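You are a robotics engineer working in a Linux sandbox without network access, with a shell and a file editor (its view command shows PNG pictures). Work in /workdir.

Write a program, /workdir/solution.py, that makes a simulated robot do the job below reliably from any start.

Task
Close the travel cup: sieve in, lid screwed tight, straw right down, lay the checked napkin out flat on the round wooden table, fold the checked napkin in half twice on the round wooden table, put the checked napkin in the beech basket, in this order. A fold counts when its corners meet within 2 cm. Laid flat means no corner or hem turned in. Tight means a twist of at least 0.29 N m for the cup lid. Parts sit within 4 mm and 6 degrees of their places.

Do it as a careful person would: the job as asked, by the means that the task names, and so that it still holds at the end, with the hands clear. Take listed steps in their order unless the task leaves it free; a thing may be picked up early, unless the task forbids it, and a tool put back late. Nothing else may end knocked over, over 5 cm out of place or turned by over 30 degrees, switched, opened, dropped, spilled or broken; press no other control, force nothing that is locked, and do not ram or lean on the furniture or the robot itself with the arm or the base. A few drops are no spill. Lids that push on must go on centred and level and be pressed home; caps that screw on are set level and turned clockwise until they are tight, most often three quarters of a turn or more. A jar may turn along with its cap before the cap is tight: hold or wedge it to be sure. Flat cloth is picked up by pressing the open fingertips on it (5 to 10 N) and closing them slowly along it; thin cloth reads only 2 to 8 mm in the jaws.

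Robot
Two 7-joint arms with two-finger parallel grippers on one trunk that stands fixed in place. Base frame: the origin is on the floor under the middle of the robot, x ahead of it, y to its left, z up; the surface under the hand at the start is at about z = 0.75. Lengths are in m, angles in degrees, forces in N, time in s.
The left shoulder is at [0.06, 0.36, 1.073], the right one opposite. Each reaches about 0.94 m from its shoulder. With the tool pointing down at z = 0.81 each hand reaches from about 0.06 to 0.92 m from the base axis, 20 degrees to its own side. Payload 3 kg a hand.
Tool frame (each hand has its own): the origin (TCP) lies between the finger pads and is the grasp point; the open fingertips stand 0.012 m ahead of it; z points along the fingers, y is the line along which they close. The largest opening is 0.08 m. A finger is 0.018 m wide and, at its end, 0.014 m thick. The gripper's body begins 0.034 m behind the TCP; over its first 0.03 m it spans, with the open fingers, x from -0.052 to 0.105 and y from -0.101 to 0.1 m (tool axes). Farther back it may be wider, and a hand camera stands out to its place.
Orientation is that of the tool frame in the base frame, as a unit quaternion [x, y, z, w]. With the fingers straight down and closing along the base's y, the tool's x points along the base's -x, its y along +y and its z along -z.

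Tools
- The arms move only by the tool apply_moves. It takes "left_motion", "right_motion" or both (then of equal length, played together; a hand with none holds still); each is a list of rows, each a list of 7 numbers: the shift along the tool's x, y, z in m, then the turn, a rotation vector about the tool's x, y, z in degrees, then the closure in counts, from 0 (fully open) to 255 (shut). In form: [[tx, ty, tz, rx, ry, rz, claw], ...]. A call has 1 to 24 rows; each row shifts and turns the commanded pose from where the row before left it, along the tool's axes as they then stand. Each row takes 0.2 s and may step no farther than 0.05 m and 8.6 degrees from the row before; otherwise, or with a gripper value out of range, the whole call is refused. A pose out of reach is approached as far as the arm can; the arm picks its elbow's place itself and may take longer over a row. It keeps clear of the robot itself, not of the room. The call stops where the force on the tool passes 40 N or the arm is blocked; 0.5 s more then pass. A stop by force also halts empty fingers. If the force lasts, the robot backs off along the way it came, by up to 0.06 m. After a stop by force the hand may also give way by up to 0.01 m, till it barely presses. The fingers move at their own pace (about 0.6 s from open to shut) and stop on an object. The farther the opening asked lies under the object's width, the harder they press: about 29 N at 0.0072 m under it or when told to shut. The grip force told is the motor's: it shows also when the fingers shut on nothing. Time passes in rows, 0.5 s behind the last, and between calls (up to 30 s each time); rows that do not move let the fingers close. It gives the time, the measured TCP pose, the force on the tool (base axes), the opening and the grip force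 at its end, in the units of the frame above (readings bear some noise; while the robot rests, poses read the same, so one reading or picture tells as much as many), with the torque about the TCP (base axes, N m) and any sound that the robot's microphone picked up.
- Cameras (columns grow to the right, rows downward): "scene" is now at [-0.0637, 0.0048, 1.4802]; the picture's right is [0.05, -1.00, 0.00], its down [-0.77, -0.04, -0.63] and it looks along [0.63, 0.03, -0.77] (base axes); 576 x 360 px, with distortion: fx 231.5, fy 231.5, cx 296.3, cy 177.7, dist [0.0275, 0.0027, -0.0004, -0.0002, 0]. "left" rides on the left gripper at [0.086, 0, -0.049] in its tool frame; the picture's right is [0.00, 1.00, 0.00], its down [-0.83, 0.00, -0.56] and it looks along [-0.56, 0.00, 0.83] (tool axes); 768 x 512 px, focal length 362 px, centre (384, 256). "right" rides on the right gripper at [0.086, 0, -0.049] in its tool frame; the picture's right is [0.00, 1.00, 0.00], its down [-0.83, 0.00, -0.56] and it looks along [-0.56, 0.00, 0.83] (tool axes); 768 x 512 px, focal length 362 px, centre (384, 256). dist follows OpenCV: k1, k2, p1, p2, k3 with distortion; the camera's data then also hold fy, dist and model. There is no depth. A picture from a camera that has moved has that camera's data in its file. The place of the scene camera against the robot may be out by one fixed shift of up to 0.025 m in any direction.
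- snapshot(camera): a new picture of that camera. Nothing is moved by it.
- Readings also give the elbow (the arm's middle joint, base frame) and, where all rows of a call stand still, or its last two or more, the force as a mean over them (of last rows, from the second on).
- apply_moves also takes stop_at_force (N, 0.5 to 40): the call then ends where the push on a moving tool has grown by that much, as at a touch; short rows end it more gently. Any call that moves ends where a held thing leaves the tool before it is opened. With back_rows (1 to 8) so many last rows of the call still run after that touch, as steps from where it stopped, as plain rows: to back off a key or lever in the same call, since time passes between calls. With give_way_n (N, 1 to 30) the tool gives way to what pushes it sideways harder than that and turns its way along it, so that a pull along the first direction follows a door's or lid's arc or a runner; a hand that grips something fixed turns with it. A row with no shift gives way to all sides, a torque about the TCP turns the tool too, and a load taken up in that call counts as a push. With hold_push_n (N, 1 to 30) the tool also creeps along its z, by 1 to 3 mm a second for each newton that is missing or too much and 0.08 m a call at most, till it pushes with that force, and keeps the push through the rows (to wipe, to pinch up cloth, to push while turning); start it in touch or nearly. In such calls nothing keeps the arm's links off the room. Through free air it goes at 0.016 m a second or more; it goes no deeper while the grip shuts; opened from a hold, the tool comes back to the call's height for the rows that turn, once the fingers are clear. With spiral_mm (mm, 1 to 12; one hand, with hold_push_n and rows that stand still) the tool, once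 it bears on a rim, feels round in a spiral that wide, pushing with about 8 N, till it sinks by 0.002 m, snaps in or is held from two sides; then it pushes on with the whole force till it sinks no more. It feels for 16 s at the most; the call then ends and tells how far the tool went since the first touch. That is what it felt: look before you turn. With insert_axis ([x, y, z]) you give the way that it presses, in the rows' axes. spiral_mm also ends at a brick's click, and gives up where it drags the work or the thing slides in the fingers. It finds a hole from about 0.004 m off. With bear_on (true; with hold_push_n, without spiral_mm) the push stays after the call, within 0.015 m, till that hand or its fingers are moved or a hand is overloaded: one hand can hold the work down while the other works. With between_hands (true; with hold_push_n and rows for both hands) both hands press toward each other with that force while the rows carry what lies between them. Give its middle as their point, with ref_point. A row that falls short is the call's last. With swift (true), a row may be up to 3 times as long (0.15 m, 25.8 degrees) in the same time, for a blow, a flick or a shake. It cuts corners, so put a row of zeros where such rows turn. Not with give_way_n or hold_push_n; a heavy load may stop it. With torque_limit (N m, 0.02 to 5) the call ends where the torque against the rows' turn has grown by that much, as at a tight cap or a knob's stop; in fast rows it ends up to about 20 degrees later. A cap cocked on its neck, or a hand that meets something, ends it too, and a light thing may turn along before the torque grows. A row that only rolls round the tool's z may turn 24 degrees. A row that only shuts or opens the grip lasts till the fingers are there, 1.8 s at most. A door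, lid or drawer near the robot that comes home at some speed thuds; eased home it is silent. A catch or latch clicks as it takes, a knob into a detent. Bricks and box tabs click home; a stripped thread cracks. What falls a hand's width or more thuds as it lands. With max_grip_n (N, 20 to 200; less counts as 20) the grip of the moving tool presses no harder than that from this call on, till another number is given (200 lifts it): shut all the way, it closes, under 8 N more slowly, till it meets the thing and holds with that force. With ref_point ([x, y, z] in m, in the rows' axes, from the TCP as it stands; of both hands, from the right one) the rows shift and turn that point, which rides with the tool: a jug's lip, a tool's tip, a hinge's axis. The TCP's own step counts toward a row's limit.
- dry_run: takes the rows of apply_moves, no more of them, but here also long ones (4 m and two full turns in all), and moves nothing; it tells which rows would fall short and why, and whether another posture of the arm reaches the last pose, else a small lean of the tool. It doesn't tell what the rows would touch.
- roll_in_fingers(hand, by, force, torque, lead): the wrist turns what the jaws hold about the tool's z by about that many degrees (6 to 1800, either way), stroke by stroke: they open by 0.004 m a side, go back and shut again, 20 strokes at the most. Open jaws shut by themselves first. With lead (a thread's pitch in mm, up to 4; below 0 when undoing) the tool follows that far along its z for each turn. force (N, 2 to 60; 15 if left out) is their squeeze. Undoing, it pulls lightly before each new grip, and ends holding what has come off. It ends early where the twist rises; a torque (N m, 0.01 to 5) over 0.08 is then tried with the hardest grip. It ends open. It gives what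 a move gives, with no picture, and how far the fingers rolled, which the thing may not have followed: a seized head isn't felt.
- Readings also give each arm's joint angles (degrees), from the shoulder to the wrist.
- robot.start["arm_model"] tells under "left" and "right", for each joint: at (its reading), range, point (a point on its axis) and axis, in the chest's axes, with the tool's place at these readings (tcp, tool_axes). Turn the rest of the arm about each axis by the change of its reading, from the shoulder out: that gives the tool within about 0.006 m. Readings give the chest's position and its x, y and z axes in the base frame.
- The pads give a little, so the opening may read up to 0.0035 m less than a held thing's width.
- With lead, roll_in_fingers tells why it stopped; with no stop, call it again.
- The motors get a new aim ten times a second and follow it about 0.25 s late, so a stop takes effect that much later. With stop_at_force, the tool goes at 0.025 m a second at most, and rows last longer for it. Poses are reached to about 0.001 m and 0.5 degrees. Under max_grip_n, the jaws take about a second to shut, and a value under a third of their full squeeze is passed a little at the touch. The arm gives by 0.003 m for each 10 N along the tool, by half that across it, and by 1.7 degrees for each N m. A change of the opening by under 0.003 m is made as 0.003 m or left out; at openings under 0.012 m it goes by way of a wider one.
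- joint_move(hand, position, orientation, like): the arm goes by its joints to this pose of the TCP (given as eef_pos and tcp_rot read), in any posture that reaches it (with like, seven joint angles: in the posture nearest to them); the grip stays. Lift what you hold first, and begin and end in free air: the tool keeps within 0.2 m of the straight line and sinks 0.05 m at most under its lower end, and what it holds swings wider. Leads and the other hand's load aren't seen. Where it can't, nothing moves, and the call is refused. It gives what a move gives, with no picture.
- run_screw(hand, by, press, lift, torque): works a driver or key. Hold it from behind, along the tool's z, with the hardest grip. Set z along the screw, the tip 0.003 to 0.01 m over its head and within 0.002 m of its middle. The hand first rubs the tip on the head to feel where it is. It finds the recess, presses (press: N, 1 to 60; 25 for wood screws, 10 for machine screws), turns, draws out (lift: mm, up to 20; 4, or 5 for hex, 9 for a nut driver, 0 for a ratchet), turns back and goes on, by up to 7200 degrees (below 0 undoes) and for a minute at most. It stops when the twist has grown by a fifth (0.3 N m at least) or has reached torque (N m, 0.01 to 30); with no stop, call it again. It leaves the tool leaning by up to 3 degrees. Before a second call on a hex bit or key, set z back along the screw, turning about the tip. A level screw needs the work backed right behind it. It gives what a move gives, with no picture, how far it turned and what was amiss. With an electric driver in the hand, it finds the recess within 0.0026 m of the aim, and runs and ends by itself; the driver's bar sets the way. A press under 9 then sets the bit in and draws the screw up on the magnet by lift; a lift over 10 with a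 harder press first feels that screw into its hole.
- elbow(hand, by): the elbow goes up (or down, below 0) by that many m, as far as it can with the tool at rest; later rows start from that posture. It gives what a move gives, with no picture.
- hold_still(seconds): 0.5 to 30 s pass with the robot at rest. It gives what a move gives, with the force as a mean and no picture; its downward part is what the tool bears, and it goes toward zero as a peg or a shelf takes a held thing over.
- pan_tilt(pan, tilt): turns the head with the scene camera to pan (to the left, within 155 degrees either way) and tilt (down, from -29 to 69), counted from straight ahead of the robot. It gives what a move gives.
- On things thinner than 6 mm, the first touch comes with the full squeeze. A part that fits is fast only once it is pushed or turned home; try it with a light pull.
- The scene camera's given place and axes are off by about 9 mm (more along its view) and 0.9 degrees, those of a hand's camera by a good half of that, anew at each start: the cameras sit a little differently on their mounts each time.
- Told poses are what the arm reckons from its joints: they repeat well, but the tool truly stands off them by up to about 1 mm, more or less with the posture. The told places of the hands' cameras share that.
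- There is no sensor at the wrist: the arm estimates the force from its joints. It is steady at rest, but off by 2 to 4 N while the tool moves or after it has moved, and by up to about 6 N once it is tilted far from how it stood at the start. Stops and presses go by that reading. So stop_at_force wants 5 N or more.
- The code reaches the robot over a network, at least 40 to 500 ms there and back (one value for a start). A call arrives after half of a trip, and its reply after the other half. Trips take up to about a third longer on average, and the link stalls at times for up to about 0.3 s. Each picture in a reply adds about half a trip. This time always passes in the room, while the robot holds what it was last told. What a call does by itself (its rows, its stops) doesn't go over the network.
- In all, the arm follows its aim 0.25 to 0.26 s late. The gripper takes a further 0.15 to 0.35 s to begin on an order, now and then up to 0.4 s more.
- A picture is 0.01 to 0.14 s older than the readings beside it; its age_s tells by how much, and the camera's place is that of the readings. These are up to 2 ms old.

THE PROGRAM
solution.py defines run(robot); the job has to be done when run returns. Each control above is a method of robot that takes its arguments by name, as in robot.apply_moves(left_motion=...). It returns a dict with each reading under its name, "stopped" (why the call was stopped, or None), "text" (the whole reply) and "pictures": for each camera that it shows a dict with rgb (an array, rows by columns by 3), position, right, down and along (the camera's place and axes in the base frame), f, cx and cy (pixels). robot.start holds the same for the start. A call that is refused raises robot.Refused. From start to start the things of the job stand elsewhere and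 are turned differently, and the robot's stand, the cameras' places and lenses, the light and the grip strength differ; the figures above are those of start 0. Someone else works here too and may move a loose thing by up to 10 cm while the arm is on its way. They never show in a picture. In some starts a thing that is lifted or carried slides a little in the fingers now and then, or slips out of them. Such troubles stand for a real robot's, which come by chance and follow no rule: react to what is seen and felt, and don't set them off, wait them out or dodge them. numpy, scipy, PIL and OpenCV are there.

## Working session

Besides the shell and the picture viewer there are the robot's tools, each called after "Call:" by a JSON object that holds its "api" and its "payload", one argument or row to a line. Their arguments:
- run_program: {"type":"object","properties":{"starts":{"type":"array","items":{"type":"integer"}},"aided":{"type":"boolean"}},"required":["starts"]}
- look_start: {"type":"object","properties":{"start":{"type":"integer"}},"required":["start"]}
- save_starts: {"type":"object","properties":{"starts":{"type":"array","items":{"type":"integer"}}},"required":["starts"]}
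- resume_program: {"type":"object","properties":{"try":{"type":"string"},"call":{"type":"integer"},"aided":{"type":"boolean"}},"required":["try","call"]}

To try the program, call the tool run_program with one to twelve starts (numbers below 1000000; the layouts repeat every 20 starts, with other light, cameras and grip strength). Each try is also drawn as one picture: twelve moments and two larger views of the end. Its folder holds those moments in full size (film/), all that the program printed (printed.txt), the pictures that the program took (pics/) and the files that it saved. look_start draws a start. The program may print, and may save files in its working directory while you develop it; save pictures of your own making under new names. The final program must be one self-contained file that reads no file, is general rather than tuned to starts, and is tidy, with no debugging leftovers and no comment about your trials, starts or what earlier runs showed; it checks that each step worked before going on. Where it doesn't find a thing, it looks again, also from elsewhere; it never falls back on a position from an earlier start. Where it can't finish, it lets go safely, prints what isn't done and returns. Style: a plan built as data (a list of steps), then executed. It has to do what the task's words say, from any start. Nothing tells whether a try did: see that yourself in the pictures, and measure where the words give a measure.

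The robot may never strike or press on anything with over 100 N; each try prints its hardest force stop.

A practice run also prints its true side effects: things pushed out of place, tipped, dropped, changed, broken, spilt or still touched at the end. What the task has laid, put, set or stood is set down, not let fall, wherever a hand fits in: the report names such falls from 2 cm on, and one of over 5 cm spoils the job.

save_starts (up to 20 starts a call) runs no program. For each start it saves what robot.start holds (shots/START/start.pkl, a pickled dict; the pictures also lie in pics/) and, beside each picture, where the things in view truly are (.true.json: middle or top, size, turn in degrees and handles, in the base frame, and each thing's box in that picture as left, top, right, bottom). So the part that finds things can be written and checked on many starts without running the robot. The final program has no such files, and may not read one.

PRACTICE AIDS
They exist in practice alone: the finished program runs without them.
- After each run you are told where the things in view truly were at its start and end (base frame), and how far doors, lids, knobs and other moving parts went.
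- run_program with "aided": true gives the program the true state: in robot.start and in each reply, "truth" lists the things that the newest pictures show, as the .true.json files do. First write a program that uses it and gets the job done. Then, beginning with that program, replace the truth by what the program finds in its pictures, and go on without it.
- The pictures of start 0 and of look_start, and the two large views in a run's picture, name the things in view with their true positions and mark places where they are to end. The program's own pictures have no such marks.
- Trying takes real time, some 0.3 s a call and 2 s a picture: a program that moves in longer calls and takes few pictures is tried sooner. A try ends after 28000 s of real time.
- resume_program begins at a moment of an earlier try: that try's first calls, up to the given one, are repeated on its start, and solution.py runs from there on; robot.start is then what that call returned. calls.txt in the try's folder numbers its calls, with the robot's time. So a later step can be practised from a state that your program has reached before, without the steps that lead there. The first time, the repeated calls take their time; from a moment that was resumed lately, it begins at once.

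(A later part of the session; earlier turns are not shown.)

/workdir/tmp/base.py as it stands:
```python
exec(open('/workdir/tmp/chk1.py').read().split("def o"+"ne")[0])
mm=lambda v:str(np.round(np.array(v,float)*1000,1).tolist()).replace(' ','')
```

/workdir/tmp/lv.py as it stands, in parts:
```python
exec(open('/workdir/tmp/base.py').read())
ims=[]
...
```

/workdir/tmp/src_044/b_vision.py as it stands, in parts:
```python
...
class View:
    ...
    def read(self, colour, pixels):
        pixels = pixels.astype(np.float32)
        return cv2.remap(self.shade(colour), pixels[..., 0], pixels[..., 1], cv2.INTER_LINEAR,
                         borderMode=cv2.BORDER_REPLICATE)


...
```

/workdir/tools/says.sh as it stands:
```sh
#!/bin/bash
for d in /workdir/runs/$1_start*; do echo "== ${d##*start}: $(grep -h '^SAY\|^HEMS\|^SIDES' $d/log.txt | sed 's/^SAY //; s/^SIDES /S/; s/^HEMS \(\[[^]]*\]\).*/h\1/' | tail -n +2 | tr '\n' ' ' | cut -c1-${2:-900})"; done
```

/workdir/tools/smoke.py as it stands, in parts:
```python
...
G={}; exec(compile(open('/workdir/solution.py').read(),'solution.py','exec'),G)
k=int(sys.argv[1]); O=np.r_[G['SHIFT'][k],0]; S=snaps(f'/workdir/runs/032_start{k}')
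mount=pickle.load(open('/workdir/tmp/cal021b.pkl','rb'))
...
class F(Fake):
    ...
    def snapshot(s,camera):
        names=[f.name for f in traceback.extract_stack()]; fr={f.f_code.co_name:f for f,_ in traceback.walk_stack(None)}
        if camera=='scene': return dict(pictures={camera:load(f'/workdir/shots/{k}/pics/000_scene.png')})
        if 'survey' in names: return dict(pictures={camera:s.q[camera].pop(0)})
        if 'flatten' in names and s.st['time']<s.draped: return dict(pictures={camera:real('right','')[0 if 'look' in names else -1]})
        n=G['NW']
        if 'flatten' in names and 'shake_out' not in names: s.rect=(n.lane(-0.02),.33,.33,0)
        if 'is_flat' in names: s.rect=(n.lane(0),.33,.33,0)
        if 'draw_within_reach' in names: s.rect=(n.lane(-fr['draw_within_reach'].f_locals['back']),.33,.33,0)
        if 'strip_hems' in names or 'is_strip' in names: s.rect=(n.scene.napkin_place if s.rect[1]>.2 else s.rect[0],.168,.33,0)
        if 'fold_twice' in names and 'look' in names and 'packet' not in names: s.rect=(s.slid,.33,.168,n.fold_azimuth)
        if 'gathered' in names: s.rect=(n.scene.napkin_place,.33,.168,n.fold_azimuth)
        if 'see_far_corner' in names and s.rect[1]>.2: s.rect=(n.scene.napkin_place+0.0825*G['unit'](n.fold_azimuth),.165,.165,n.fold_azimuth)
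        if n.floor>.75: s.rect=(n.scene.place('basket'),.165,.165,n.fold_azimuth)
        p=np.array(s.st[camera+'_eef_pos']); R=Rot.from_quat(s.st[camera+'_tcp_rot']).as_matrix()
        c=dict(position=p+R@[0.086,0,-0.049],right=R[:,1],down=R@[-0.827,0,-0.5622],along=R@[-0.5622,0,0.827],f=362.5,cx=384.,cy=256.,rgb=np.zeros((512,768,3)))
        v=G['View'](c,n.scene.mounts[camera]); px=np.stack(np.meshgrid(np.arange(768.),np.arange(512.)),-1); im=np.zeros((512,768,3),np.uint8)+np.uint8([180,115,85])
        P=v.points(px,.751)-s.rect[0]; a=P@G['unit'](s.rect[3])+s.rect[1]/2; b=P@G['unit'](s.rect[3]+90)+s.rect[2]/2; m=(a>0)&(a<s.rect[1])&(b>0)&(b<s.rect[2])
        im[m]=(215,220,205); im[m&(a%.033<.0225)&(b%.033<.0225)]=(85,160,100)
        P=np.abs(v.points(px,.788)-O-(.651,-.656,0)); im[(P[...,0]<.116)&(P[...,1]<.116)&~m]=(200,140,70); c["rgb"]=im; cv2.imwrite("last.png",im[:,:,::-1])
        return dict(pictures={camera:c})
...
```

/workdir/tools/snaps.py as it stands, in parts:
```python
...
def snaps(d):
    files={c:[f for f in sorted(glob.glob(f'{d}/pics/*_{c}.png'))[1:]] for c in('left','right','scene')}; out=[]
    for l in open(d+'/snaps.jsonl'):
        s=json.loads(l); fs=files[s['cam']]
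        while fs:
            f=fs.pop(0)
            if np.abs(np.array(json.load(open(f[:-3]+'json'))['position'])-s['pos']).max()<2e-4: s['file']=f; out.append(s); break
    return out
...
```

Call:
{"api": "run_program", "payload": {
  "starts": [0,1,2,3,4,5,6,7,9,10,12,15],
  "aided": true
}}

```text
start 0: the program ran to its end; ended at 377 s after 181 calls; force stops 2, the hardest at 40 N; side effects: none; picture: runs/045_start0/film.png
truly, at the start (base frame, m): travel cup middle [0.611, -0.141, 0.814], turned -90.0 degrees; pip sieve middle [0.708, -0.143, 0.773], turned -90.0 degrees; drinking straw middle [0.711, -0.056, 0.849], turned -90.0 degrees; cup lid middle [0.611, -0.054, 0.774], turned -90.0 degrees; checked napkin middle [0.548, -0.379, 0.767], its own corners [[0.65, -0.32, 0.752], [0.642, -0.41, 0.751], [0.563, -0.534, 0.751], [0.457, -0.339, 0.752]], 32% lying open; round wooden table top [0.833, -0.381, 0.75], turned -90.0 degrees; beech basket inside top [0.651, -0.656, 0.755], turned -90.0 degrees; cup tray middle [0.656, -0.101, 0.772], turned -90.0 degrees
truly, at the end (base frame, m): travel cup middle [0.611, -0.141, 0.814], turned -90.0 degrees; pip sieve middle [0.708, -0.143, 0.773], turned -90.0 degrees; drinking straw middle [0.711, -0.056, 0.849], turned -90.0 degrees; cup lid middle [0.611, -0.054, 0.774], turned -90.0 degrees; checked napkin middle [0.639, -0.659, 0.757], its own corners [[0.568, -0.745, 0.756], [0.568, -0.742, 0.761], [0.568, -0.737, 0.762], [0.569, -0.745, 0.756]], 26% lying open; round wooden table top [0.833, -0.381, 0.75], turned -90.0 degrees; beech basket inside top [0.651, -0.656, 0.755], turned -90.0 degrees; beech basket middle [0.651, -0.656, 0.77], turned -90.0 degrees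; cup tray middle [0.656, -0.101, 0.772], turned -90.0 degrees

start 1: the program ran to its end; ended at 257 s after 111 calls; force stops 0; side effects: none; picture: runs/045_start1/film.png
truly, at the start (base frame, m): travel cup middle [0.661, -0.041, 0.814], turned -90.0 degrees; pip sieve middle [0.758, -0.043, 0.773], turned -90.0 degrees; drinking straw middle [0.761, 0.044, 0.849], turned -90.0 degrees; cup lid middle [0.661, 0.046, 0.774], turned -90.0 degrees; checked napkin middle [0.598, -0.279, 0.767], its own corners [[0.7, -0.22, 0.752], [0.692, -0.31, 0.751], [0.613, -0.434, 0.751], [0.507, -0.239, 0.752]], 32% lying open; round wooden table top [0.883, -0.281, 0.75], turned -90.0 degrees; beech basket inside top [0.701, -0.556, 0.755], turned -90.0 degrees; cup tray middle [0.706, -0.001, 0.772], turned -90.0 degrees
truly, at the end (base frame, m): travel cup middle [0.661, -0.041, 0.814], turned -90.0 degrees; cup lid middle [0.661, 0.046, 0.774], turned -90.0 degrees; checked napkin middle [0.489, -0.258, 0.746], its own corners [[0.651, -0.34, 0.751], [0.358, -0.339, 0.701], [0.36, -0.335, 0.7], [0.649, -0.33, 0.751]], 44% lying open; beech basket middle [0.701, -0.556, 0.77], turned -90.0 degrees; cup tray middle [0.706, -0.001, 0.772], turned -90.0 degrees

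start 2: the program ran to its end; ended at 391 s after 183 calls; force stops 1, the hardest at 40 N; side effects: none; picture: runs/045_start2/film.png
truly, at the start (base frame, m): travel cup middle [0.611, -0.141, 0.814], turned -90.0 degrees; pip sieve middle [0.708, -0.143, 0.773], turned -90.0 degrees; drinking straw middle [0.711, -0.056, 0.849], turned -90.0 degrees; cup lid middle [0.611, -0.054, 0.774], turned -90.0 degrees; checked napkin middle [0.548, -0.379, 0.767], its own corners [[0.65, -0.32, 0.752], [0.642, -0.41, 0.751], [0.563, -0.534, 0.751], [0.457, -0.339, 0.752]], 32% lying open; round wooden table top [0.833, -0.381, 0.75], turned -90.0 degrees; beech basket inside top [0.651, -0.656, 0.755], turned -90.0 degrees; cup tray middle [0.656, -0.101, 0.772], turned -90.0 degrees
truly, at the end (base frame, m): travel cup middle [0.611, -0.141, 0.814], turned -90.0 degrees; pip sieve middle [0.708, -0.143, 0.773], turned -90.0 degrees; drinking straw middle [0.711, -0.056, 0.849], turned -90.0 degrees; cup lid middle [0.611, -0.054, 0.774], turned -90.0 degrees; checked napkin middle [0.636, -0.659, 0.757], its own corners [[0.564, -0.744, 0.76], [0.571, -0.74, 0.77], [0.567, -0.734, 0.768], [0.567, -0.742, 0.759]], 26% lying open; round wooden table top [0.833, -0.381, 0.75], turned -90.0 degrees; beech basket inside top [0.651, -0.656, 0.755], turned -90.0 degrees; beech basket middle [0.651, -0.656, 0.77], turned -90.0 degrees; cup tray middle [0.656, -0.101, 0.772], turned -90.0 degrees

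start 3: the program ran to its end; ended at 122 s after 54 calls; force stops 0; side effects: none; picture: runs/045_start3/film.png
truly, at the start (base frame, m): travel cup middle [0.611, -0.141, 0.814], turned -90.0 degrees; pip sieve middle [0.708, -0.143, 0.773], turned -90.0 degrees; drinking straw middle [0.711, -0.056, 0.849], turned -90.0 degrees; cup lid middle [0.611, -0.054, 0.774], turned -90.0 degrees; checked napkin middle [0.548, -0.379, 0.767], its own corners [[0.65, -0.32, 0.752], [0.642, -0.41, 0.751], [0.563, -0.534, 0.751], [0.457, -0.339, 0.752]], 32% lying open; round wooden table top [0.833, -0.381, 0.75], turned -90.0 degrees; beech basket inside top [0.651, -0.656, 0.755], turned -90.0 degrees; cup tray middle [0.656, -0.101, 0.772], turned -90.0 degrees
truly, at the end (base frame, m): travel cup middle [0.611, -0.141, 0.814], turned -90.0 degrees; pip sieve middle [0.708, -0.143, 0.773], turned -90.0 degrees; drinking straw middle [0.711, -0.056, 0.849], turned -90.0 degrees; cup lid middle [0.611, -0.054, 0.774], turned -90.0 degrees; checked napkin middle [0.533, -0.343, 0.764], its own corners [[0.65, -0.324, 0.751], [0.648, -0.406, 0.751], [0.502, -0.526, 0.761], [0.42, -0.236, 0.783]], 43% lying open; beech basket middle [0.651, -0.656, 0.77], turned -90.0 degrees; cup tray middle [0.656, -0.101, 0.772], turned -90.0 degrees

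start 4: the program ran to its end; ended at 299 s after 115 calls; force stops 0; side effects: none; picture: runs/045_start4/film.png
truly, at the start (base frame, m): travel cup middle [0.611, -0.091, 0.814], turned -90.0 degrees; pip sieve middle [0.708, -0.093, 0.773], turned -90.0 degrees; drinking straw middle [0.711, -0.006, 0.849], turned -90.0 degrees; cup lid middle [0.611, -0.004, 0.774], turned -90.0 degrees; checked napkin middle [0.548, -0.329, 0.767], its own corners [[0.65, -0.27, 0.752], [0.642, -0.36, 0.751], [0.563, -0.484, 0.751], [0.457, -0.289, 0.752]], 32% lying open; round wooden table top [0.833, -0.331, 0.75], turned -90.0 degrees; beech basket inside top [0.651, -0.606, 0.755], turned -90.0 degrees
truly, at the end (base frame, m): travel cup middle [0.611, -0.091, 0.814], turned -90.0 degrees; checked napkin middle [0.422, -0.312, 0.74], its own corners [[0.569, -0.408, 0.751], [0.316, -0.38, 0.669], [0.315, -0.376, 0.677], [0.571, -0.399, 0.751]], 40% lying open; round wooden table top [0.833, -0.331, 0.75], turned -90.0 degrees; cup tray middle [0.656, -0.051, 0.772], turned -90.0 degrees; beech basket middle [0.651, -0.606, 0.77], turned -90.0 degrees

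start 5: the program ran to its end; ended at 408 s after 195 calls; force stops 2, the hardest at 40 N; side effects: none; picture: runs/045_start5/film.png
truly, at the start (base frame, m): travel cup middle [0.661, -0.191, 0.814], turned -90.0 degrees; pip sieve middle [0.758, -0.193, 0.773], turned -90.0 degrees; drinking straw middle [0.761, -0.106, 0.849], turned -90.0 degrees; cup lid middle [0.661, -0.104, 0.774], turned -90.0 degrees; checked napkin middle [0.598, -0.429, 0.767], its own corners [[0.7, -0.37, 0.752], [0.692, -0.46, 0.751], [0.613, -0.584, 0.751], [0.507, -0.389, 0.752]], 32% lying open; round wooden table top [0.883, -0.431, 0.75], turned -90.0 degrees; beech basket inside top [0.701, -0.706, 0.755], turned -90.0 degrees
truly, at the end (base frame, m): travel cup middle [0.661, -0.191, 0.814], turned -90.0 degrees; pip sieve middle [0.758, -0.193, 0.773], turned -90.0 degrees; cup lid middle [0.661, -0.104, 0.774], turned -90.0 degrees; checked napkin middle [0.691, -0.712, 0.757], its own corners [[0.615, -0.795, 0.757], [0.62, -0.791, 0.766], [0.619, -0.787, 0.764], [0.615, -0.793, 0.756]], 27% lying open; round wooden table top [0.883, -0.431, 0.75], turned -90.0 degrees; beech basket inside top [0.701, -0.706, 0.755], turned -90.0 degrees; beech basket middle [0.701, -0.706, 0.77], turned -90.0 degrees; cup tray middle [0.706, -0.151, 0.772], turned -90.0 degrees

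start 6: the program ran to its end; ended at 117 s after 54 calls; force stops 0; side effects: none; picture: runs/045_start6/film.png
truly, at the start (base frame, m): travel cup middle [0.611, -0.141, 0.814], turned -90.0 degrees; pip sieve middle [0.708, -0.143, 0.773], turned -90.0 degrees; drinking straw middle [0.711, -0.056, 0.849], turned -90.0 degrees; cup lid middle [0.611, -0.054, 0.774], turned -90.0 degrees; checked napkin middle [0.548, -0.379, 0.767], its own corners [[0.65, -0.32, 0.752], [0.642, -0.41, 0.751], [0.563, -0.534, 0.751], [0.457, -0.339, 0.752]], 32% lying open; round wooden table top [0.833, -0.381, 0.75], turned -90.0 degrees; beech basket inside top [0.651, -0.656, 0.755], turned -90.0 degrees; cup tray middle [0.656, -0.101, 0.772], turned -90.0 degrees
truly, at the end (base frame, m): travel cup middle [0.611, -0.141, 0.814], turned -90.0 degrees; pip sieve middle [0.708, -0.143, 0.773], turned -90.0 degrees; drinking straw middle [0.711, -0.056, 0.849], turned -90.0 degrees; cup lid middle [0.611, -0.054, 0.774], turned -90.0 degrees; checked napkin middle [0.534, -0.343, 0.763], its own corners [[0.649, -0.324, 0.751], [0.646, -0.406, 0.751], [0.5, -0.527, 0.751], [0.412, -0.23, 0.753]], 43% lying open; beech basket middle [0.651, -0.656, 0.77], turned -90.0 degrees; cup tray middle [0.656, -0.101, 0.772], turned -90.0 degrees

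start 7: the program ran to its end; ended at 413 s after 203 calls; force stops 0; side effects: none; picture: runs/045_start7/film.png
truly, at the start (base frame, m): travel cup middle [0.661, -0.041, 0.814], turned -90.0 degrees; pip sieve middle [0.758, -0.043, 0.773], turned -90.0 degrees; drinking straw middle [0.761, 0.044, 0.849], turned -90.0 degrees; cup lid middle [0.661, 0.046, 0.774], turned -90.0 degrees; checked napkin middle [0.598, -0.279, 0.767], its own corners [[0.7, -0.22, 0.752], [0.692, -0.31, 0.751], [0.613, -0.434, 0.751], [0.507, -0.239, 0.752]], 32% lying open; round wooden table top [0.883, -0.281, 0.75], turned -90.0 degrees; beech basket inside top [0.701, -0.556, 0.755], turned -90.0 degrees; cup tray middle [0.706, -0.001, 0.772], turned -90.0 degrees
truly, at the end (base frame, m): travel cup middle [0.661, -0.041, 0.814], turned -90.0 degrees; drinking straw middle [0.761, 0.044, 0.849], turned -90.0 degrees; cup lid middle [0.661, 0.046, 0.774], turned -90.0 degrees; checked napkin middle [0.69, -0.561, 0.757], its own corners [[0.615, -0.645, 0.758], [0.615, -0.635, 0.767], [0.619, -0.632, 0.766], [0.621, -0.644, 0.756]], 26% lying open; round wooden table top [0.883, -0.281, 0.75], turned -90.0 degrees; beech basket inside top [0.701, -0.556, 0.755], turned -90.0 degrees; beech basket middle [0.701, -0.556, 0.77], turned -90.0 degrees; cup tray middle [0.706, -0.001, 0.772], turned -90.0 degrees

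start 9: the program ran to its end; ended at 441 s after 189 calls; force stops 0; side effects: none; picture: runs/045_start9/film.png
truly, at the start (base frame, m): travel cup middle [0.661, -0.091, 0.814], turned -90.0 degrees; pip sieve middle [0.758, -0.093, 0.773], turned -90.0 degrees; drinking straw middle [0.761, -0.006, 0.849], turned -90.0 degrees; cup lid middle [0.661, -0.004, 0.774], turned -90.0 degrees; checked napkin middle [0.598, -0.329, 0.767], its own corners [[0.7, -0.27, 0.752], [0.692, -0.36, 0.751], [0.613, -0.484, 0.751], [0.507, -0.289, 0.752]], 32% lying open; round wooden table top [0.883, -0.331, 0.75], turned -90.0 degrees; beech basket inside top [0.701, -0.606, 0.755], turned -90.0 degrees
truly, at the end (base frame, m): travel cup middle [0.661, -0.091, 0.814], turned -90.0 degrees; drinking straw middle [0.761, -0.006, 0.849], turned -90.0 degrees; cup lid middle [0.661, -0.004, 0.774], turned -90.0 degrees; checked napkin middle [0.686, -0.61, 0.757], its own corners [[0.62, -0.7, 0.756], [0.619, -0.693, 0.765], [0.616, -0.684, 0.763], [0.623, -0.698, 0.756]], 26% lying open; round wooden table top [0.883, -0.331, 0.75], turned -90.0 degrees; beech basket inside top [0.701, -0.606, 0.755], turned -90.0 degrees; beech basket middle [0.701, -0.606, 0.77], turned -90.0 degrees; cup tray middle [0.706, -0.051, 0.772], turned -90.0 degrees

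start 10: the program ran to its end; ended at 413 s after 187 calls; force stops 1, the hardest at 40 N; side effects: none; picture: runs/045_start10/film.png
truly, at the start (base frame, m): travel cup middle [0.511, -0.041, 0.814], turned -90.0 degrees; pip sieve middle [0.608, -0.043, 0.773], turned -90.0 degrees; drinking straw middle [0.611, 0.044, 0.849], turned -90.0 degrees; cup lid middle [0.511, 0.046, 0.774], turned -90.0 degrees; checked napkin middle [0.448, -0.279, 0.767], its own corners [[0.55, -0.22, 0.752], [0.542, -0.31, 0.751], [0.463, -0.434, 0.751], [0.357, -0.239, 0.752]], 32% lying open; round wooden table top [0.733, -0.281, 0.75], turned -90.0 degrees; beech basket inside top [0.551, -0.556, 0.755], turned -90.0 degrees; cup tray middle [0.556, -0.001, 0.772], turned -90.0 degrees
truly, at the end (base frame, m): travel cup middle [0.511, -0.041, 0.814], turned -90.0 degrees; pip sieve middle [0.608, -0.043, 0.773], turned -90.0 degrees; drinking straw middle [0.611, 0.044, 0.849], turned -90.0 degrees; cup lid middle [0.511, 0.046, 0.774], turned -90.0 degrees; checked napkin middle [0.543, -0.564, 0.757], its own corners [[0.461, -0.64, 0.761], [0.472, -0.64, 0.76], [0.467, -0.637, 0.761], [0.462, -0.636, 0.756]], 26% lying open; round wooden table top [0.733, -0.281, 0.75], turned -90.0 degrees; beech basket inside top [0.551, -0.556, 0.755], turned -90.0 degrees; beech basket middle [0.551, -0.556, 0.77], turned -90.0 degrees; cup tray middle [0.556, -0.001, 0.772], turned -90.0 degrees

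start 12: the program ran to its end; ended at 437 s after 198 calls; force stops 0; side effects: none; picture: runs/045_start12/film.png
truly, at the start (base frame, m): travel cup middle [0.661, -0.091, 0.814], turned -90.0 degrees; pip sieve middle [0.758, -0.093, 0.773], turned -90.0 degrees; drinking straw middle [0.761, -0.006, 0.849], turned -90.0 degrees; cup lid middle [0.661, -0.004, 0.774], turned -90.0 degrees; checked napkin middle [0.598, -0.329, 0.767], its own corners [[0.7, -0.27, 0.752], [0.692, -0.36, 0.751], [0.613, -0.484, 0.751], [0.507, -0.289, 0.752]], 32% lying open; round wooden table top [0.883, -0.331, 0.75], turned -90.0 degrees; beech basket inside top [0.701, -0.606, 0.755], turned -90.0 degrees; cup tray middle [0.706, -0.051, 0.772], turned -90.0 degrees
truly, at the end (base frame, m): travel cup middle [0.661, -0.091, 0.814], turned -90.0 degrees; drinking straw middle [0.761, -0.006, 0.849], turned -90.0 degrees; cup lid middle [0.661, -0.004, 0.774], turned -90.0 degrees; checked napkin middle [0.708, -0.546, 0.77], its own corners [[0.703, -0.41, 0.761], [0.619, -0.691, 0.757], [0.624, -0.671, 0.779], [0.686, -0.445, 0.754]], 33% lying open; round wooden table top [0.883, -0.331, 0.75], turned -90.0 degrees; beech basket inside top [0.701, -0.606, 0.755], turned -90.0 degrees; beech basket middle [0.701, -0.606, 0.77], turned -90.0 degrees; cup tray middle [0.706, -0.051, 0.772], turned -90.0 degrees

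start 15: the program ran to its end; ended at 106 s after 47 calls; force stops 0; side effects: picnic napkin is still touched; picture: runs/045_start15/film.png
truly, at the start (base frame, m): travel cup middle [0.711, -0.141, 0.814], turned -90.0 degrees; pip sieve middle [0.808, -0.143, 0.773], turned -90.0 degrees; drinking straw middle [0.811, -0.056, 0.849], turned -90.0 degrees; cup lid middle [0.711, -0.054, 0.774], turned -90.0 degrees; checked napkin middle [0.648, -0.379, 0.767], its own corners [[0.75, -0.32, 0.752], [0.742, -0.41, 0.751], [0.663, -0.534, 0.751], [0.557, -0.339, 0.752]], 32% lying open; round wooden table top [0.933, -0.381, 0.75], turned -90.0 degrees; beech basket inside top [0.751, -0.656, 0.755], turned -90.0 degrees; cup tray middle [0.756, -0.101, 0.772], turned -90.0 degrees; blue striped towel middle [0.505, 0.299, 0.619], its own corners [[0.395, 0.35, 0.601], [0.428, 0.234, 0.601], [0.59, 0.3, 0.638], [0.619, 0.356, 0.603]], 25% lying open
truly, at the end (base frame, m): travel cup middle [0.711, -0.141, 0.814], turned -90.0 degrees; pip sieve middle [0.808, -0.143, 0.773], turned -90.0 degrees; drinking straw middle [0.811, -0.056, 0.849], turned -90.0 degrees; cup lid middle [0.711, -0.054, 0.774], turned -90.0 degrees; checked napkin middle [0.637, -0.342, 0.763], its own corners [[0.749, -0.326, 0.754], [0.747, -0.406, 0.751], [0.586, -0.529, 0.751], [0.548, -0.233, 0.758]], 42% lying open; round wooden table top [0.933, -0.381, 0.75], turned -90.0 degrees; beech basket inside top [0.751, -0.656, 0.755], turned -90.0 degrees; cup tray middle [0.756, -0.101, 0.772], turned -90.0 degrees; beech basket middle [0.751, -0.656, 0.77], turned -90.0 degrees
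```

```bash
cd /workdir; tools/says.sh 045 700; for k in 3 6 15; do grep -v PIC runs/045_start$k/log.txt | sed 's/ q\[[^]]*\]//g; s/ T[-0-9.]*//g' | grep "^#" | tail -12 | cut -c1-200 | head -11; echo; done
```

```text
== 0: undone 0 t 58 FLAT 0.97 [554,-368] F1 [[-9,-5],[-4,-4]] h[0,1] h[0,8] h[0,1] h[0,8] F1 [[-9,-5],[-4,-4]] S[170,340,170,336] 50 d [95,-12] [98] G [69,69] flap,stag [72,0] psi -0.2 d [69,-14] [71] F2 9 [4,-7,0],[4,-7,3],[-2,-5,6] 0.761 [586,-423] h[8,2] h[8,2] F2 9 [4,-7,0],[4,-7,3],[-2,-5,6] 0.761 [586,-423] S[169,171,169,169] 25 IN 10 [-1,0,0],[-1,3,5],[-1,8,6] 0.769 [569,-745] h[8,3] h[8,3] IN 10 [-1,0,0],[-1,3,5],[-1,8,6] 0.769 [569,-745] S[163,166,169,167] 25 undone 0 t 376 
== 1: undone 0 t 61 FLAT 0.97 [559,-367] F1 [[-7,-7],[-6,-6]] h[0,2] h[2,9] h[1,2] h[2,9] F1 [[-7,-7],[-6,-6]] S[171,343,171,333] 50 Could not fold the napkin twice: the napkin is not in view undone 4 t 257 
== 10: undone 0 t 58 FLAT 0.98 [563,-368] F1 [[-3,-8],[1,-6]] h[2,2] h[2,4] h[1,2] h[3,4] F1 [[-3,-8],[1,-6]] S[170,341,169,332] 50 d [96,-10] [92] G [69,71] flap,stag [69,0] psi 0.4 d [69,-12] [63] F2 13 [5,-1,0],[6,11,1],[5,4,1] 0.762 [851,-404] h[7,6] h[7,5] F2 13 [5,-1,0],[6,11,1],[5,4,1] 0.762 [851,-404] S[169,174,170,171] 25 IN 11 [-1,-4,5],[10,-4,4],[5,-1,5] 0.766 [562,-736] h[5,9] h[6,9] IN 11 [-1,-4,5],[10,-4,4],[5,-1,5] 0.766 [562,-736] S[171,167,169,166] 25 undone 0 t 412 
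== 12: undone 0 t 63 FLAT 0.89 [541,-379] CHECK SAYS NO F1 [[-11,-29],[-6,-8]] h[0,2] h[1,7] h[0,2] h[1,7] F1 [[-11,-29],[-6,-8]] S[169,351,166,311] 49 d [105,-11] [94] G [64,67] flap,stag [57,-18] psi -1.3 d [51,-15] [46] d [64,-10] [56] d [63,-5] [53] F2 43 [22,-8,-3],[42,8,-3],[40,16,-2] 0.768 [571,-428] h[1,13] h[4,15] F2 43 [22,-8,-3],[42,8,-3],[40,16,-2] 0.768 [571,-428] S[174,176,173,170] 25 Could not put the napkin in the basket: the napkin has no straight sides undone 2 t 437 
== 15: undone 0 t 65 Could not lay the napkin out flat: the right hand fell short of its place undone 7 t 106 
== 2: undone 0 t 58 FLAT 0.96 [554,-367] F1 [[-9,-3],[-2,-6]] h[0,1] h[2,7] h[0,2] h[2,7] F1 [[-9,-3],[-2,-6]] S[172,340,172,333] 50 d [106,1] [103] G [68,51] flap,stag [50,-26] psi 2.2 d [50,-14] [50] F2 10 [4,-7,0],[4,-3,8],[-2,-8,6] 0.762 [617,-408] h[9,1] h[9,1] F2 10 [4,-7,0],[4,-3,8],[-2,-8,6] 0.762 [617,-408] S[170,173,170,170] 25 IN 13 [-3,-2,1],[4,2,11],[0,8,9] 0.77 [567,-742] h[9,5] h[9,4] IN 13 [-3,-2,1],[4,2,11],[0,8,9] 0.77 [567,-742] S[163,166,170,169] 25 undone 0 t 390 
== 3: undone 0 t 66 Could not lay the napkin out flat: the left hand fell short of its place undone 7 t 122 
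== 4: undone 0 t 69 FLAT 0.98 [559,-370] F1 [[-7,-2],[-2,-6]] h[1,1] h[2,7] h[0,1] h[2,7] F1 [[-7,-2],[-2,-6]] S[170,340,170,336] 50 Could not fold the napkin twice: the napkin is not in view undone 4 t 299 
== 5: undone 0 t 58 FLAT 0.94 [512,-369] F1 [[-1,-10],[-5,-11]] h[4,0] h[2,13] h[4,0] h[3,13] F1 [[-1,-10],[-5,-11]] S[171,348,166,326] 50 d [99,-6] [99] G [67,50] flap,stag [52,-19] psi 0.8 d [51,-12] [51] F2 10 [4,-3,1],[4,0,9],[-2,-1,7] 0.76 [554,-375] h[11,2] h[11,2] F2 10 [4,-3,1],[4,0,9],[-2,-1,7] 0.76 [554,-375] S[168,178,172,169] 23 IN 11 [0,-2,1],[5,2,10],[4,6,8] 0.766 [565,-743] h[6,4] h[6,3] IN 11 [0,-2,1],[5,2,10],[4,6,8] 0.766 [565,-743] S[166,169,171,166] 25 undone 0 t 408 
== 6: undone 0 t 60 Could not lay the napkin out flat: the left hand fell short of its place undone 7 t 116 
== 7: undone 0 t 59 FLAT 0.96 [559,-369] F1 [[-6,-4],[-4,-7]] h[0,0] h[0,8] h[1,0] h[0,8] F1 [[-6,-4],[-4,-7]] S[174,341,172,334] 50 d [86,-33] [89] G [42,64] flap,stag [70,26] psi -4.8 d [80,-16] [82] d [80,-14] [83] d [75,-20] [77] F2 15 [0,-9,0],[-9,-11,5],[-9,-5,6] 0.763 [624,-451] h[11,5] h[10,5] F2 15 [0,-9,0],[-9,-11,5],[-9,-5,6] 0.763 [624,-451] S[170,170,170,170] 25 IN 16 [-6,-1,2],[-6,9,11],[-2,12,10] 0.769 [571,-744] h[12,7] h[11,7] IN 16 [-6,-1,2],[-6,9,11],[-2,12,10] 0.769 [571,-744] S[162,168,170,166] 25 undone 0 t 413 
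== 9: undone 0 t 66 FLAT 0.98 [545,-362] F1 [[-8,-6],[-6,-7]] h[0,1] h[0,7] h[0,1] h[0,7] F1 [[-8,-6],[-6,-7]] S[173,340,172,335] 50 d [95,-13] [99] G [48,50] flap,stag [56,0] psi -0.8 d [53,-15] [56] F2 16 [4,-6,0],[-1,-8,7],[-10,-10,6] 0.763 [587,-427] h[12,3] h[12,3] F2 16 [4,-6,0],[-1,-8,7],[-10,-10,6] 0.763 [587,-427] S[174,171,170,170] 25 IN 18 [-3,-2,0],[-4,5,9],[-7,14,7] 0.77 [573,-748] h[15,3] h[15,3] h[15,3] h[15,3] IN 18 [-3,-2,0],[-4,5,9],[-7,14,7] 0.77 [573,-748] S[162,170,170,166] 25 undone 0 t 440 
#42 t97 land<take_up<scoop l[423,-273,767] F[-1,0,0] w0.039 g0 
#43 t98 land<take_up<scoop l[423,-273,763] F[-3,4,8] w0.0393 g1 
#44 t101 take_up<scoop<take_corner l[438,-284,764] F[0,1,11] w0.0017 g35 
#45 t102 take_up<scoop<take_corner l[438,-282,774] F[0,0,0] w0.0017 g35 
#46 t105 travel<flatten<_run_code r[519,-515,972] F[1,-2,1] w0.08 g0 
#48 t109 travel<land<take_up r[481,-492,835] F[2,-1,2] w0.0401 g0 
#49 t111 land<take_up<scoop r[481,-492,766] F[3,0,0] w0.0401 g0 
#50 t113 land<take_up<scoop r[481,-492,763] F[-1,3,8] w0.0399 g0 
#51 t116 take_up<scoop<take_corner r[493,-478,763] F[0,-3,8] w0.0021 g35 
#52 t117 take_up<scoop<take_corner r[492,-478,777] F[0,-1,0] w0.0021 g35 
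#53 t119 drape<flatten<_run_code l[438,-282,789] F[1,0,0] w0.0017 g36 r[491,-477,792] F[0,0,0] w0.0021 g35  left hand out of reach, approached as far as the arm can: row 4 (row 4: the arm would meet t

#42 t89 land<take_up<scoop l[424,-274,765] F[0,2,0] w0.039 g0 
#43 t90 land<take_up<scoop l[425,-274,764] F[0,5,8] w0.0394 g1 
#44 t93 take_up<scoop<take_corner l[440,-283,764] F[-3,1,12] w0.003 g6 
#45 t94 take_up<scoop<take_corner l[440,-282,776] F[0,0,1] w0.0023 g4 
#46 t96 travel<flatten<_run_code r[516,-512,974] F[1,-2,-1] w0.08 g0 
#48 t101 travel<land<take_up r[475,-493,835] F[0,-1,1] w0.04 g0 
#49 t102 land<take_up<scoop r[475,-494,766] F[1,-1,-1] w0.04 g0 
#50 t104 land<take_up<scoop r[474,-494,763] F[-3,1,9] w0.0399 g0 
#51 t106 take_up<scoop<take_corner r[486,-481,763] F[0,-2,7] w0.0022 g8 
#52 t108 take_up<scoop<take_corner r[485,-480,776] F[-1,-2,-1] w0.0022 g8 
#53 t110 drape<flatten<_run_code l[440,-283,786] F[0,1,0] w0.0022 g4 r[485,-480,788] F[2,-2,-3] w0.0022 g8  left hand out of reach, approached as far as the arm can: row 3 (row 3: the arm would meet t

#35 t78 land<slide<draw_out r[465,-362,764] F[0,1,7] w0.0122 g0 
#36 t81 slide<draw_out<flatten r[439,-255,764] F[1,-2,8] w0.0122 g1 
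#37 t82 slide<draw_out<flatten r[437,-254,818] F[2,1,0] w0.0119 g0 
#38 t86 travel<look<flatten r[605,-366,1090] F[0,1,0] w0.0799 g0 
#40 t89 travel<flatten<_run_code r[527,-566,1000] F[0,0,1] w0.0799 g0 
#41 t94 travel<land<take_up l[431,-262,834] F[-1,0,-1] w0.0389 g0 
#42 t95 land<take_up<scoop l[430,-262,766] F[-1,1,0] w0.0389 g0 
#43 t97 land<take_up<scoop l[431,-262,763] F[-3,4,7] w0.0392 g1 
#44 t100 take_up<scoop<take_corner l[447,-273,764] F[-2,3,13] w0.0018 g36 
#45 t101 take_up<scoop<take_corner l[446,-271,773] F[1,0,0] w0.0018 g36 
#46 t104 travel<flatten<_run_code r[415,-363,1027] F[1,-1,-1] w0.0799 g0  right hand out of reach, approached as far as the arm can: row 9 (row 9: the arm would meet the other arm; short by 0.016 m an
```

```bash
cd /workdir; python3 tmp/fz2.py 045; python3 tmp/top.py 045 4 0.44 12:flatten@2,flatten@3,is_flat 5:flatten@3,is_flat 0:flatten@3,is_flat 9:flatten@3,is_flat 7:flatten@3,is_flat 4:is_flat
```

```text
045_2 top0.758 b[0,-1,1,6] b2[2,0,2,6] b3[-2,0,0,6] miss[1,-1,1,7] zD1 F1[-9,-3]
045_7 top0.759 b[-1,-2,3,4] b2[1,-1,3,3] b3[-3,0,2,2] miss[0,-2,1,5] zD1 F1[-6,-4]
045_5 top0.756 b[1,-1,4,4] b2[2,-1,5,2] b3[0,1,3,1] miss[1,-1,5,11] zD-1 F1[-1,-10]
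045_12 top0.786 b[1,-10,4,4] b2[3,-8,2,3] b3[-1,-3,8,5] miss[1,20,5,3] zD1 F1[-11,-29]
045_0 top0.756 b[0,-1,3,4] b2[1,0,2,5] b3[-2,0,3,4] miss[-1,-1,4,4] zD1 F1[-9,-5]
045_4 top0.76 b[-1,-1,3,2] b2[0,0,3,1] b3[-3,1,2,2] miss[1,1,3,1] zD1 F1[-7,-2]
045_10 top0.757 b[0,-1,0,3] b2[2,0,0,1] b3[-1,0,2,6] miss[1,1,0,4] zD2 F1[-3,-8]
045_9 top0.76 b[2,-1,3,-2] b2[3,0,3,-1] b3[0,0,4,-2] miss[0,-1,6,-2] zD1 F1[-8,-6]
045_1 top0.76 b[-1,0,1,2] b2[0,0,2,-2] b3[-3,1,4,6] miss[-1,-2,1,5] zD4 F1[-7,-7]
```

View /workdir/tmp/m.png

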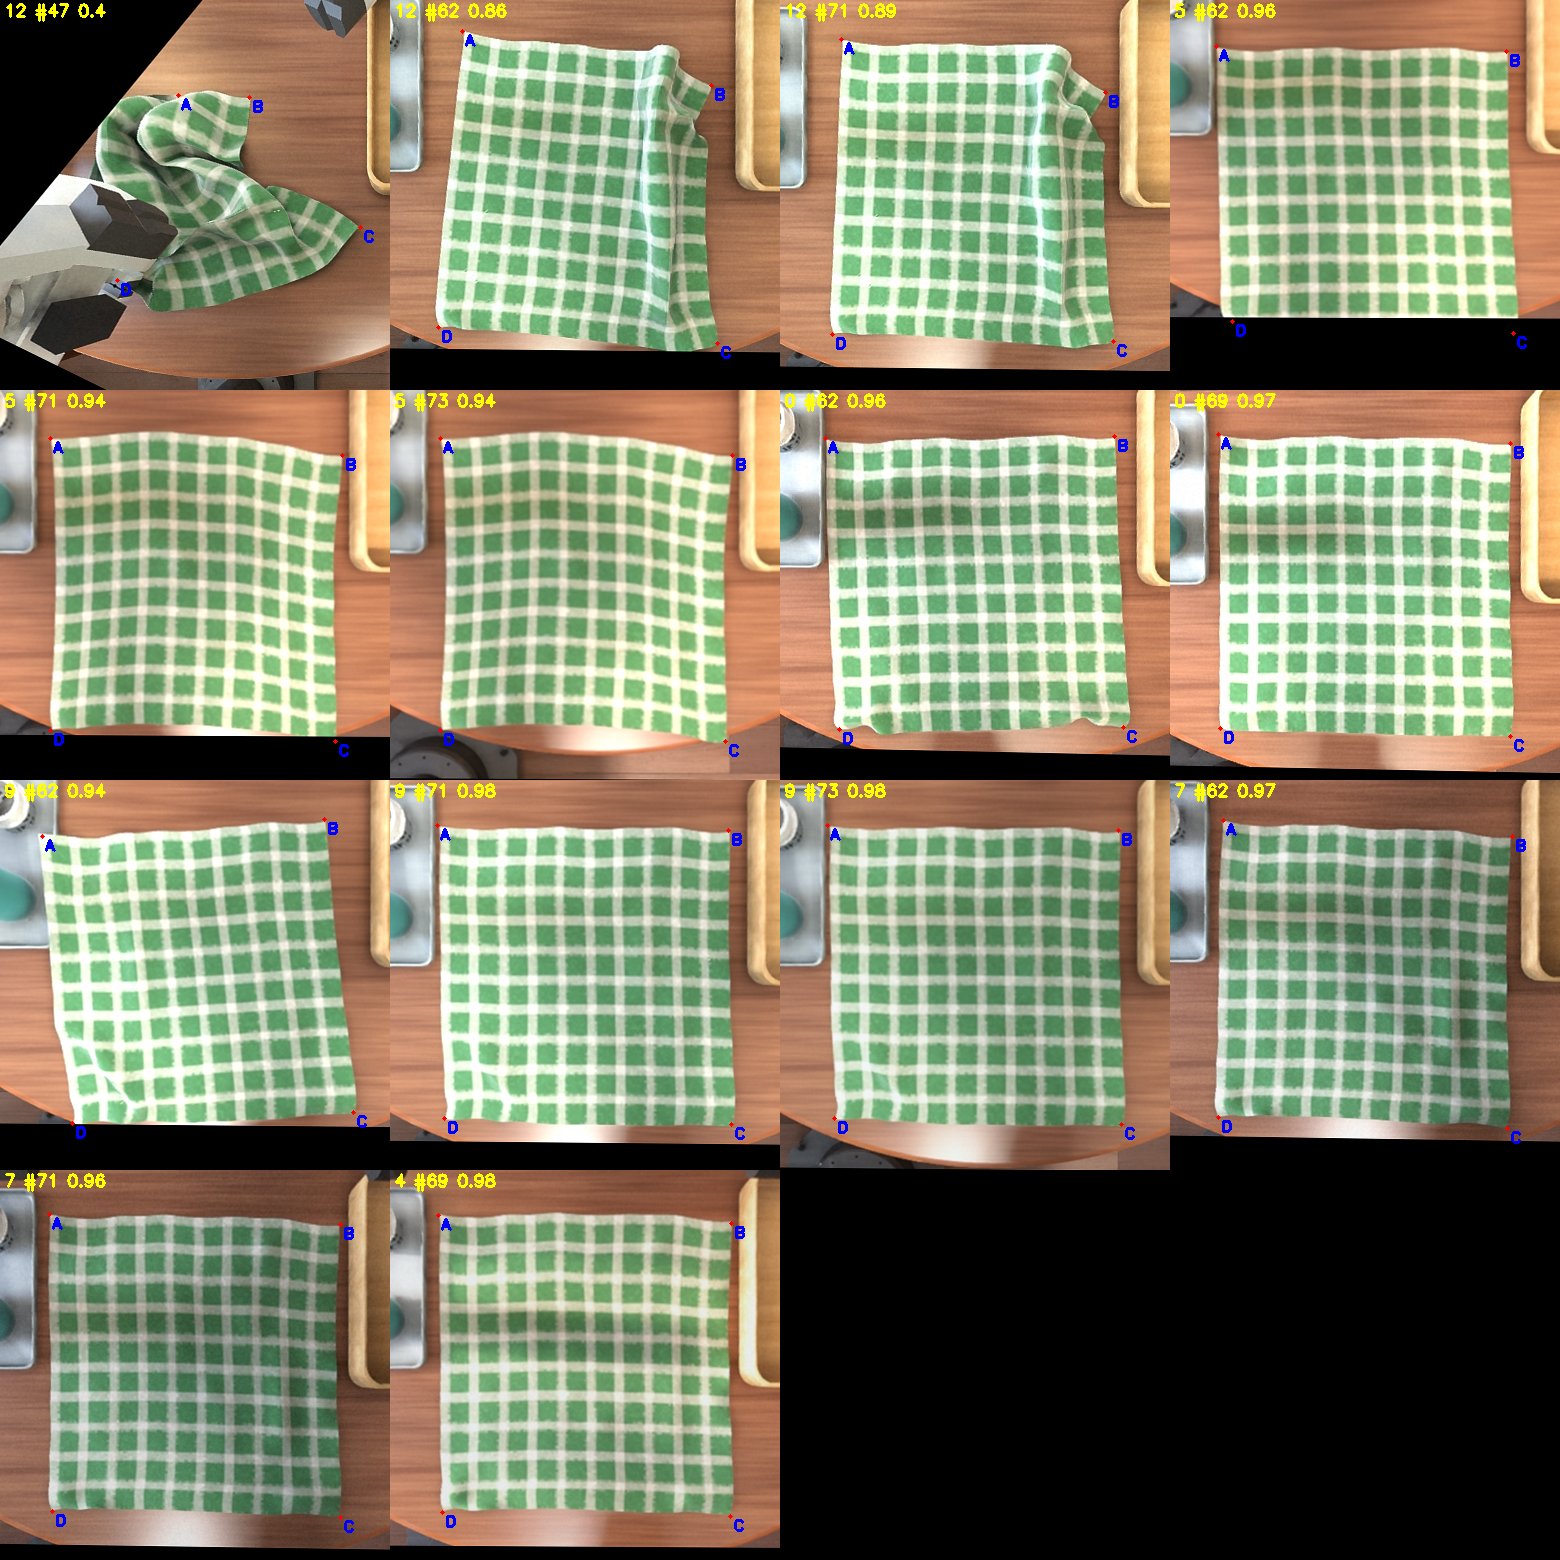

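```bash
cd /workdir; grep "^#3[89] \|^#4[056] " runs/045_start15/log.txt | cut -c1-420; grep "^#53" runs/045_start3/log.txt | cut -c1-500; grep -h "^#46 \|^#45 " runs/045_start5/log.txt | cut -c1-200; cat > tmp/gv.py <<'E'
exec(open('/workdir/tmp/base.py').read())
ims=[]
for a in sys.argv[1:]:
    d='/workdir/runs/'+a.replace('_','_start'); S=snaps(d)
    for s in [s for s in S if s['tag'].startswith('gathered')][:2]:
        im=cv2.resize(cv2.imread(s['file']),(400,267),interpolation=cv2.INTER_AREA); cv2.putText(im,a+' '+s['cam'],(4,16),0,.55,(0,255,255),2); ims.append(im)
while len(ims)%4: ims.append(ims[0]*0)
cv2.imwrite('/workdir/tmp/m.png',np.vstack([np.hstack(ims[i:i+4]) for i in range(0,len(ims),4)]))
E
python3 tmp/gv.py 045_0 045_2 045_7 045_9 045_5 045_1 045_4; grep -B12 "not in view" runs/045_start1/log.txt | head -14 | cut -c1-200
```

```text
#38 t86 travel<look<flatten r[605,-366,1090] F[0,1,0] T0.01 w0.0799 g0 q[-4,38,6,58,-3,108,1] 
#39 PIC right look<flatten<_run_code [[649,-325,752],[647,-406,751],[494,-531,760],[430,-232,752]] 0.43 0.802
#40 t89 travel<flatten<_run_code r[527,-566,1000] F[0,0,1] T-0.09 w0.0799 g0 q[-23,28,7,87,-10,88,-64] 
#45 t101 take_up<scoop<take_corner l[446,-271,773] F[1,0,0] T0.02 w0.0018 g36 q[41,79,29,39,-31,67,-60] 
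#46 t104 travel<flatten<_run_code r[415,-363,1027] F[1,-1,-1] T-0.08 w0.0799 g0 q[-11,-5,16,129,-14,70,-39]  right hand out of reach, approached as far as the arm can: row 9 (row 9: the arm would meet the other arm; short by 0.016 m and 0.0 degrees)
#53 t119 drape<flatten<_run_code l[438,-282,789] F[1,0,0] T-0.04 w0.0017 g36 q[28,70,50,70,-54,62,-12] r[491,-477,792] F[0,0,0] T0.01 w0.0021 g35 q[-14,18,-1,146,1,15,-134]  left hand out of reach, approached as far as the arm can: row 4 (row 4: the arm would meet the other arm; short by 0.002 m and 4.0 degrees)
#45 t92 take_up<scoop<take_corner l[443,-269,774] F[1,0,0] T0.1 w0.002 g43 q[45,82,36,36,-39,67,-53] 
#46 t94 travel<flatten<_run_code r[508,-508,972] F[0,1,0] T-0.02 w0.0799 g0 q[-12,9,-4,121,-20,59,-55] 
#108 t252 take_up<scoop<take_end l[434,-280,772] F[0,1,0] T-0.04 w0.0022 g30 q[35,50,19,92,-22,42,-24] r[450,-418,777] F[1,0,1] T-0.05 w0.0029 g19 q[-79,76,74,139,-93,68,-34] 
#109 t254 take_end<fold_twice<_run_code l[318,-284,778] F[0,1,0] T-0.16 w0.0022 g30 q[34,42,25,111,-18,29,-15] r[333,-421,778] F[2,1,3] T0.1 w0.0029 g19 q[-93,73,73,156,-91,68,-38] 
#110 PIC left gathered<carry_over<fold_twice [[601,-440,751],[334,-432,780],[334,-422,790],[599,-431,751]] 0.44 0.797
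Traceback (most recent call last):
  File "solution.py", line 2058, in carry_over
    g=[wrap(n.gathered(h),.058,CHECK) for h in HANDS]; az=n.fold_azimuth; r=co(); say('G',mm(g),'flap,stag',mm(r),'psi',round(n.fold_azimuth-az,1)); return r
            ~~~~~~~~~~^^^
  File "solution.py", line 1734, in gathered
    napkin = self.napkin_in(self.scene.view(hand), 0.003, ahead)
  File "solution.py", line 1326, in napkin_in
    return Napkin(view, self.scene.napkin_place if near is None else near, others, self.floor + height, colour)
  File "solution.py", line 443, in __init__
    raise Failed("the napkin is not in view")
<run_path>.Failed: the napkin is not in view
```

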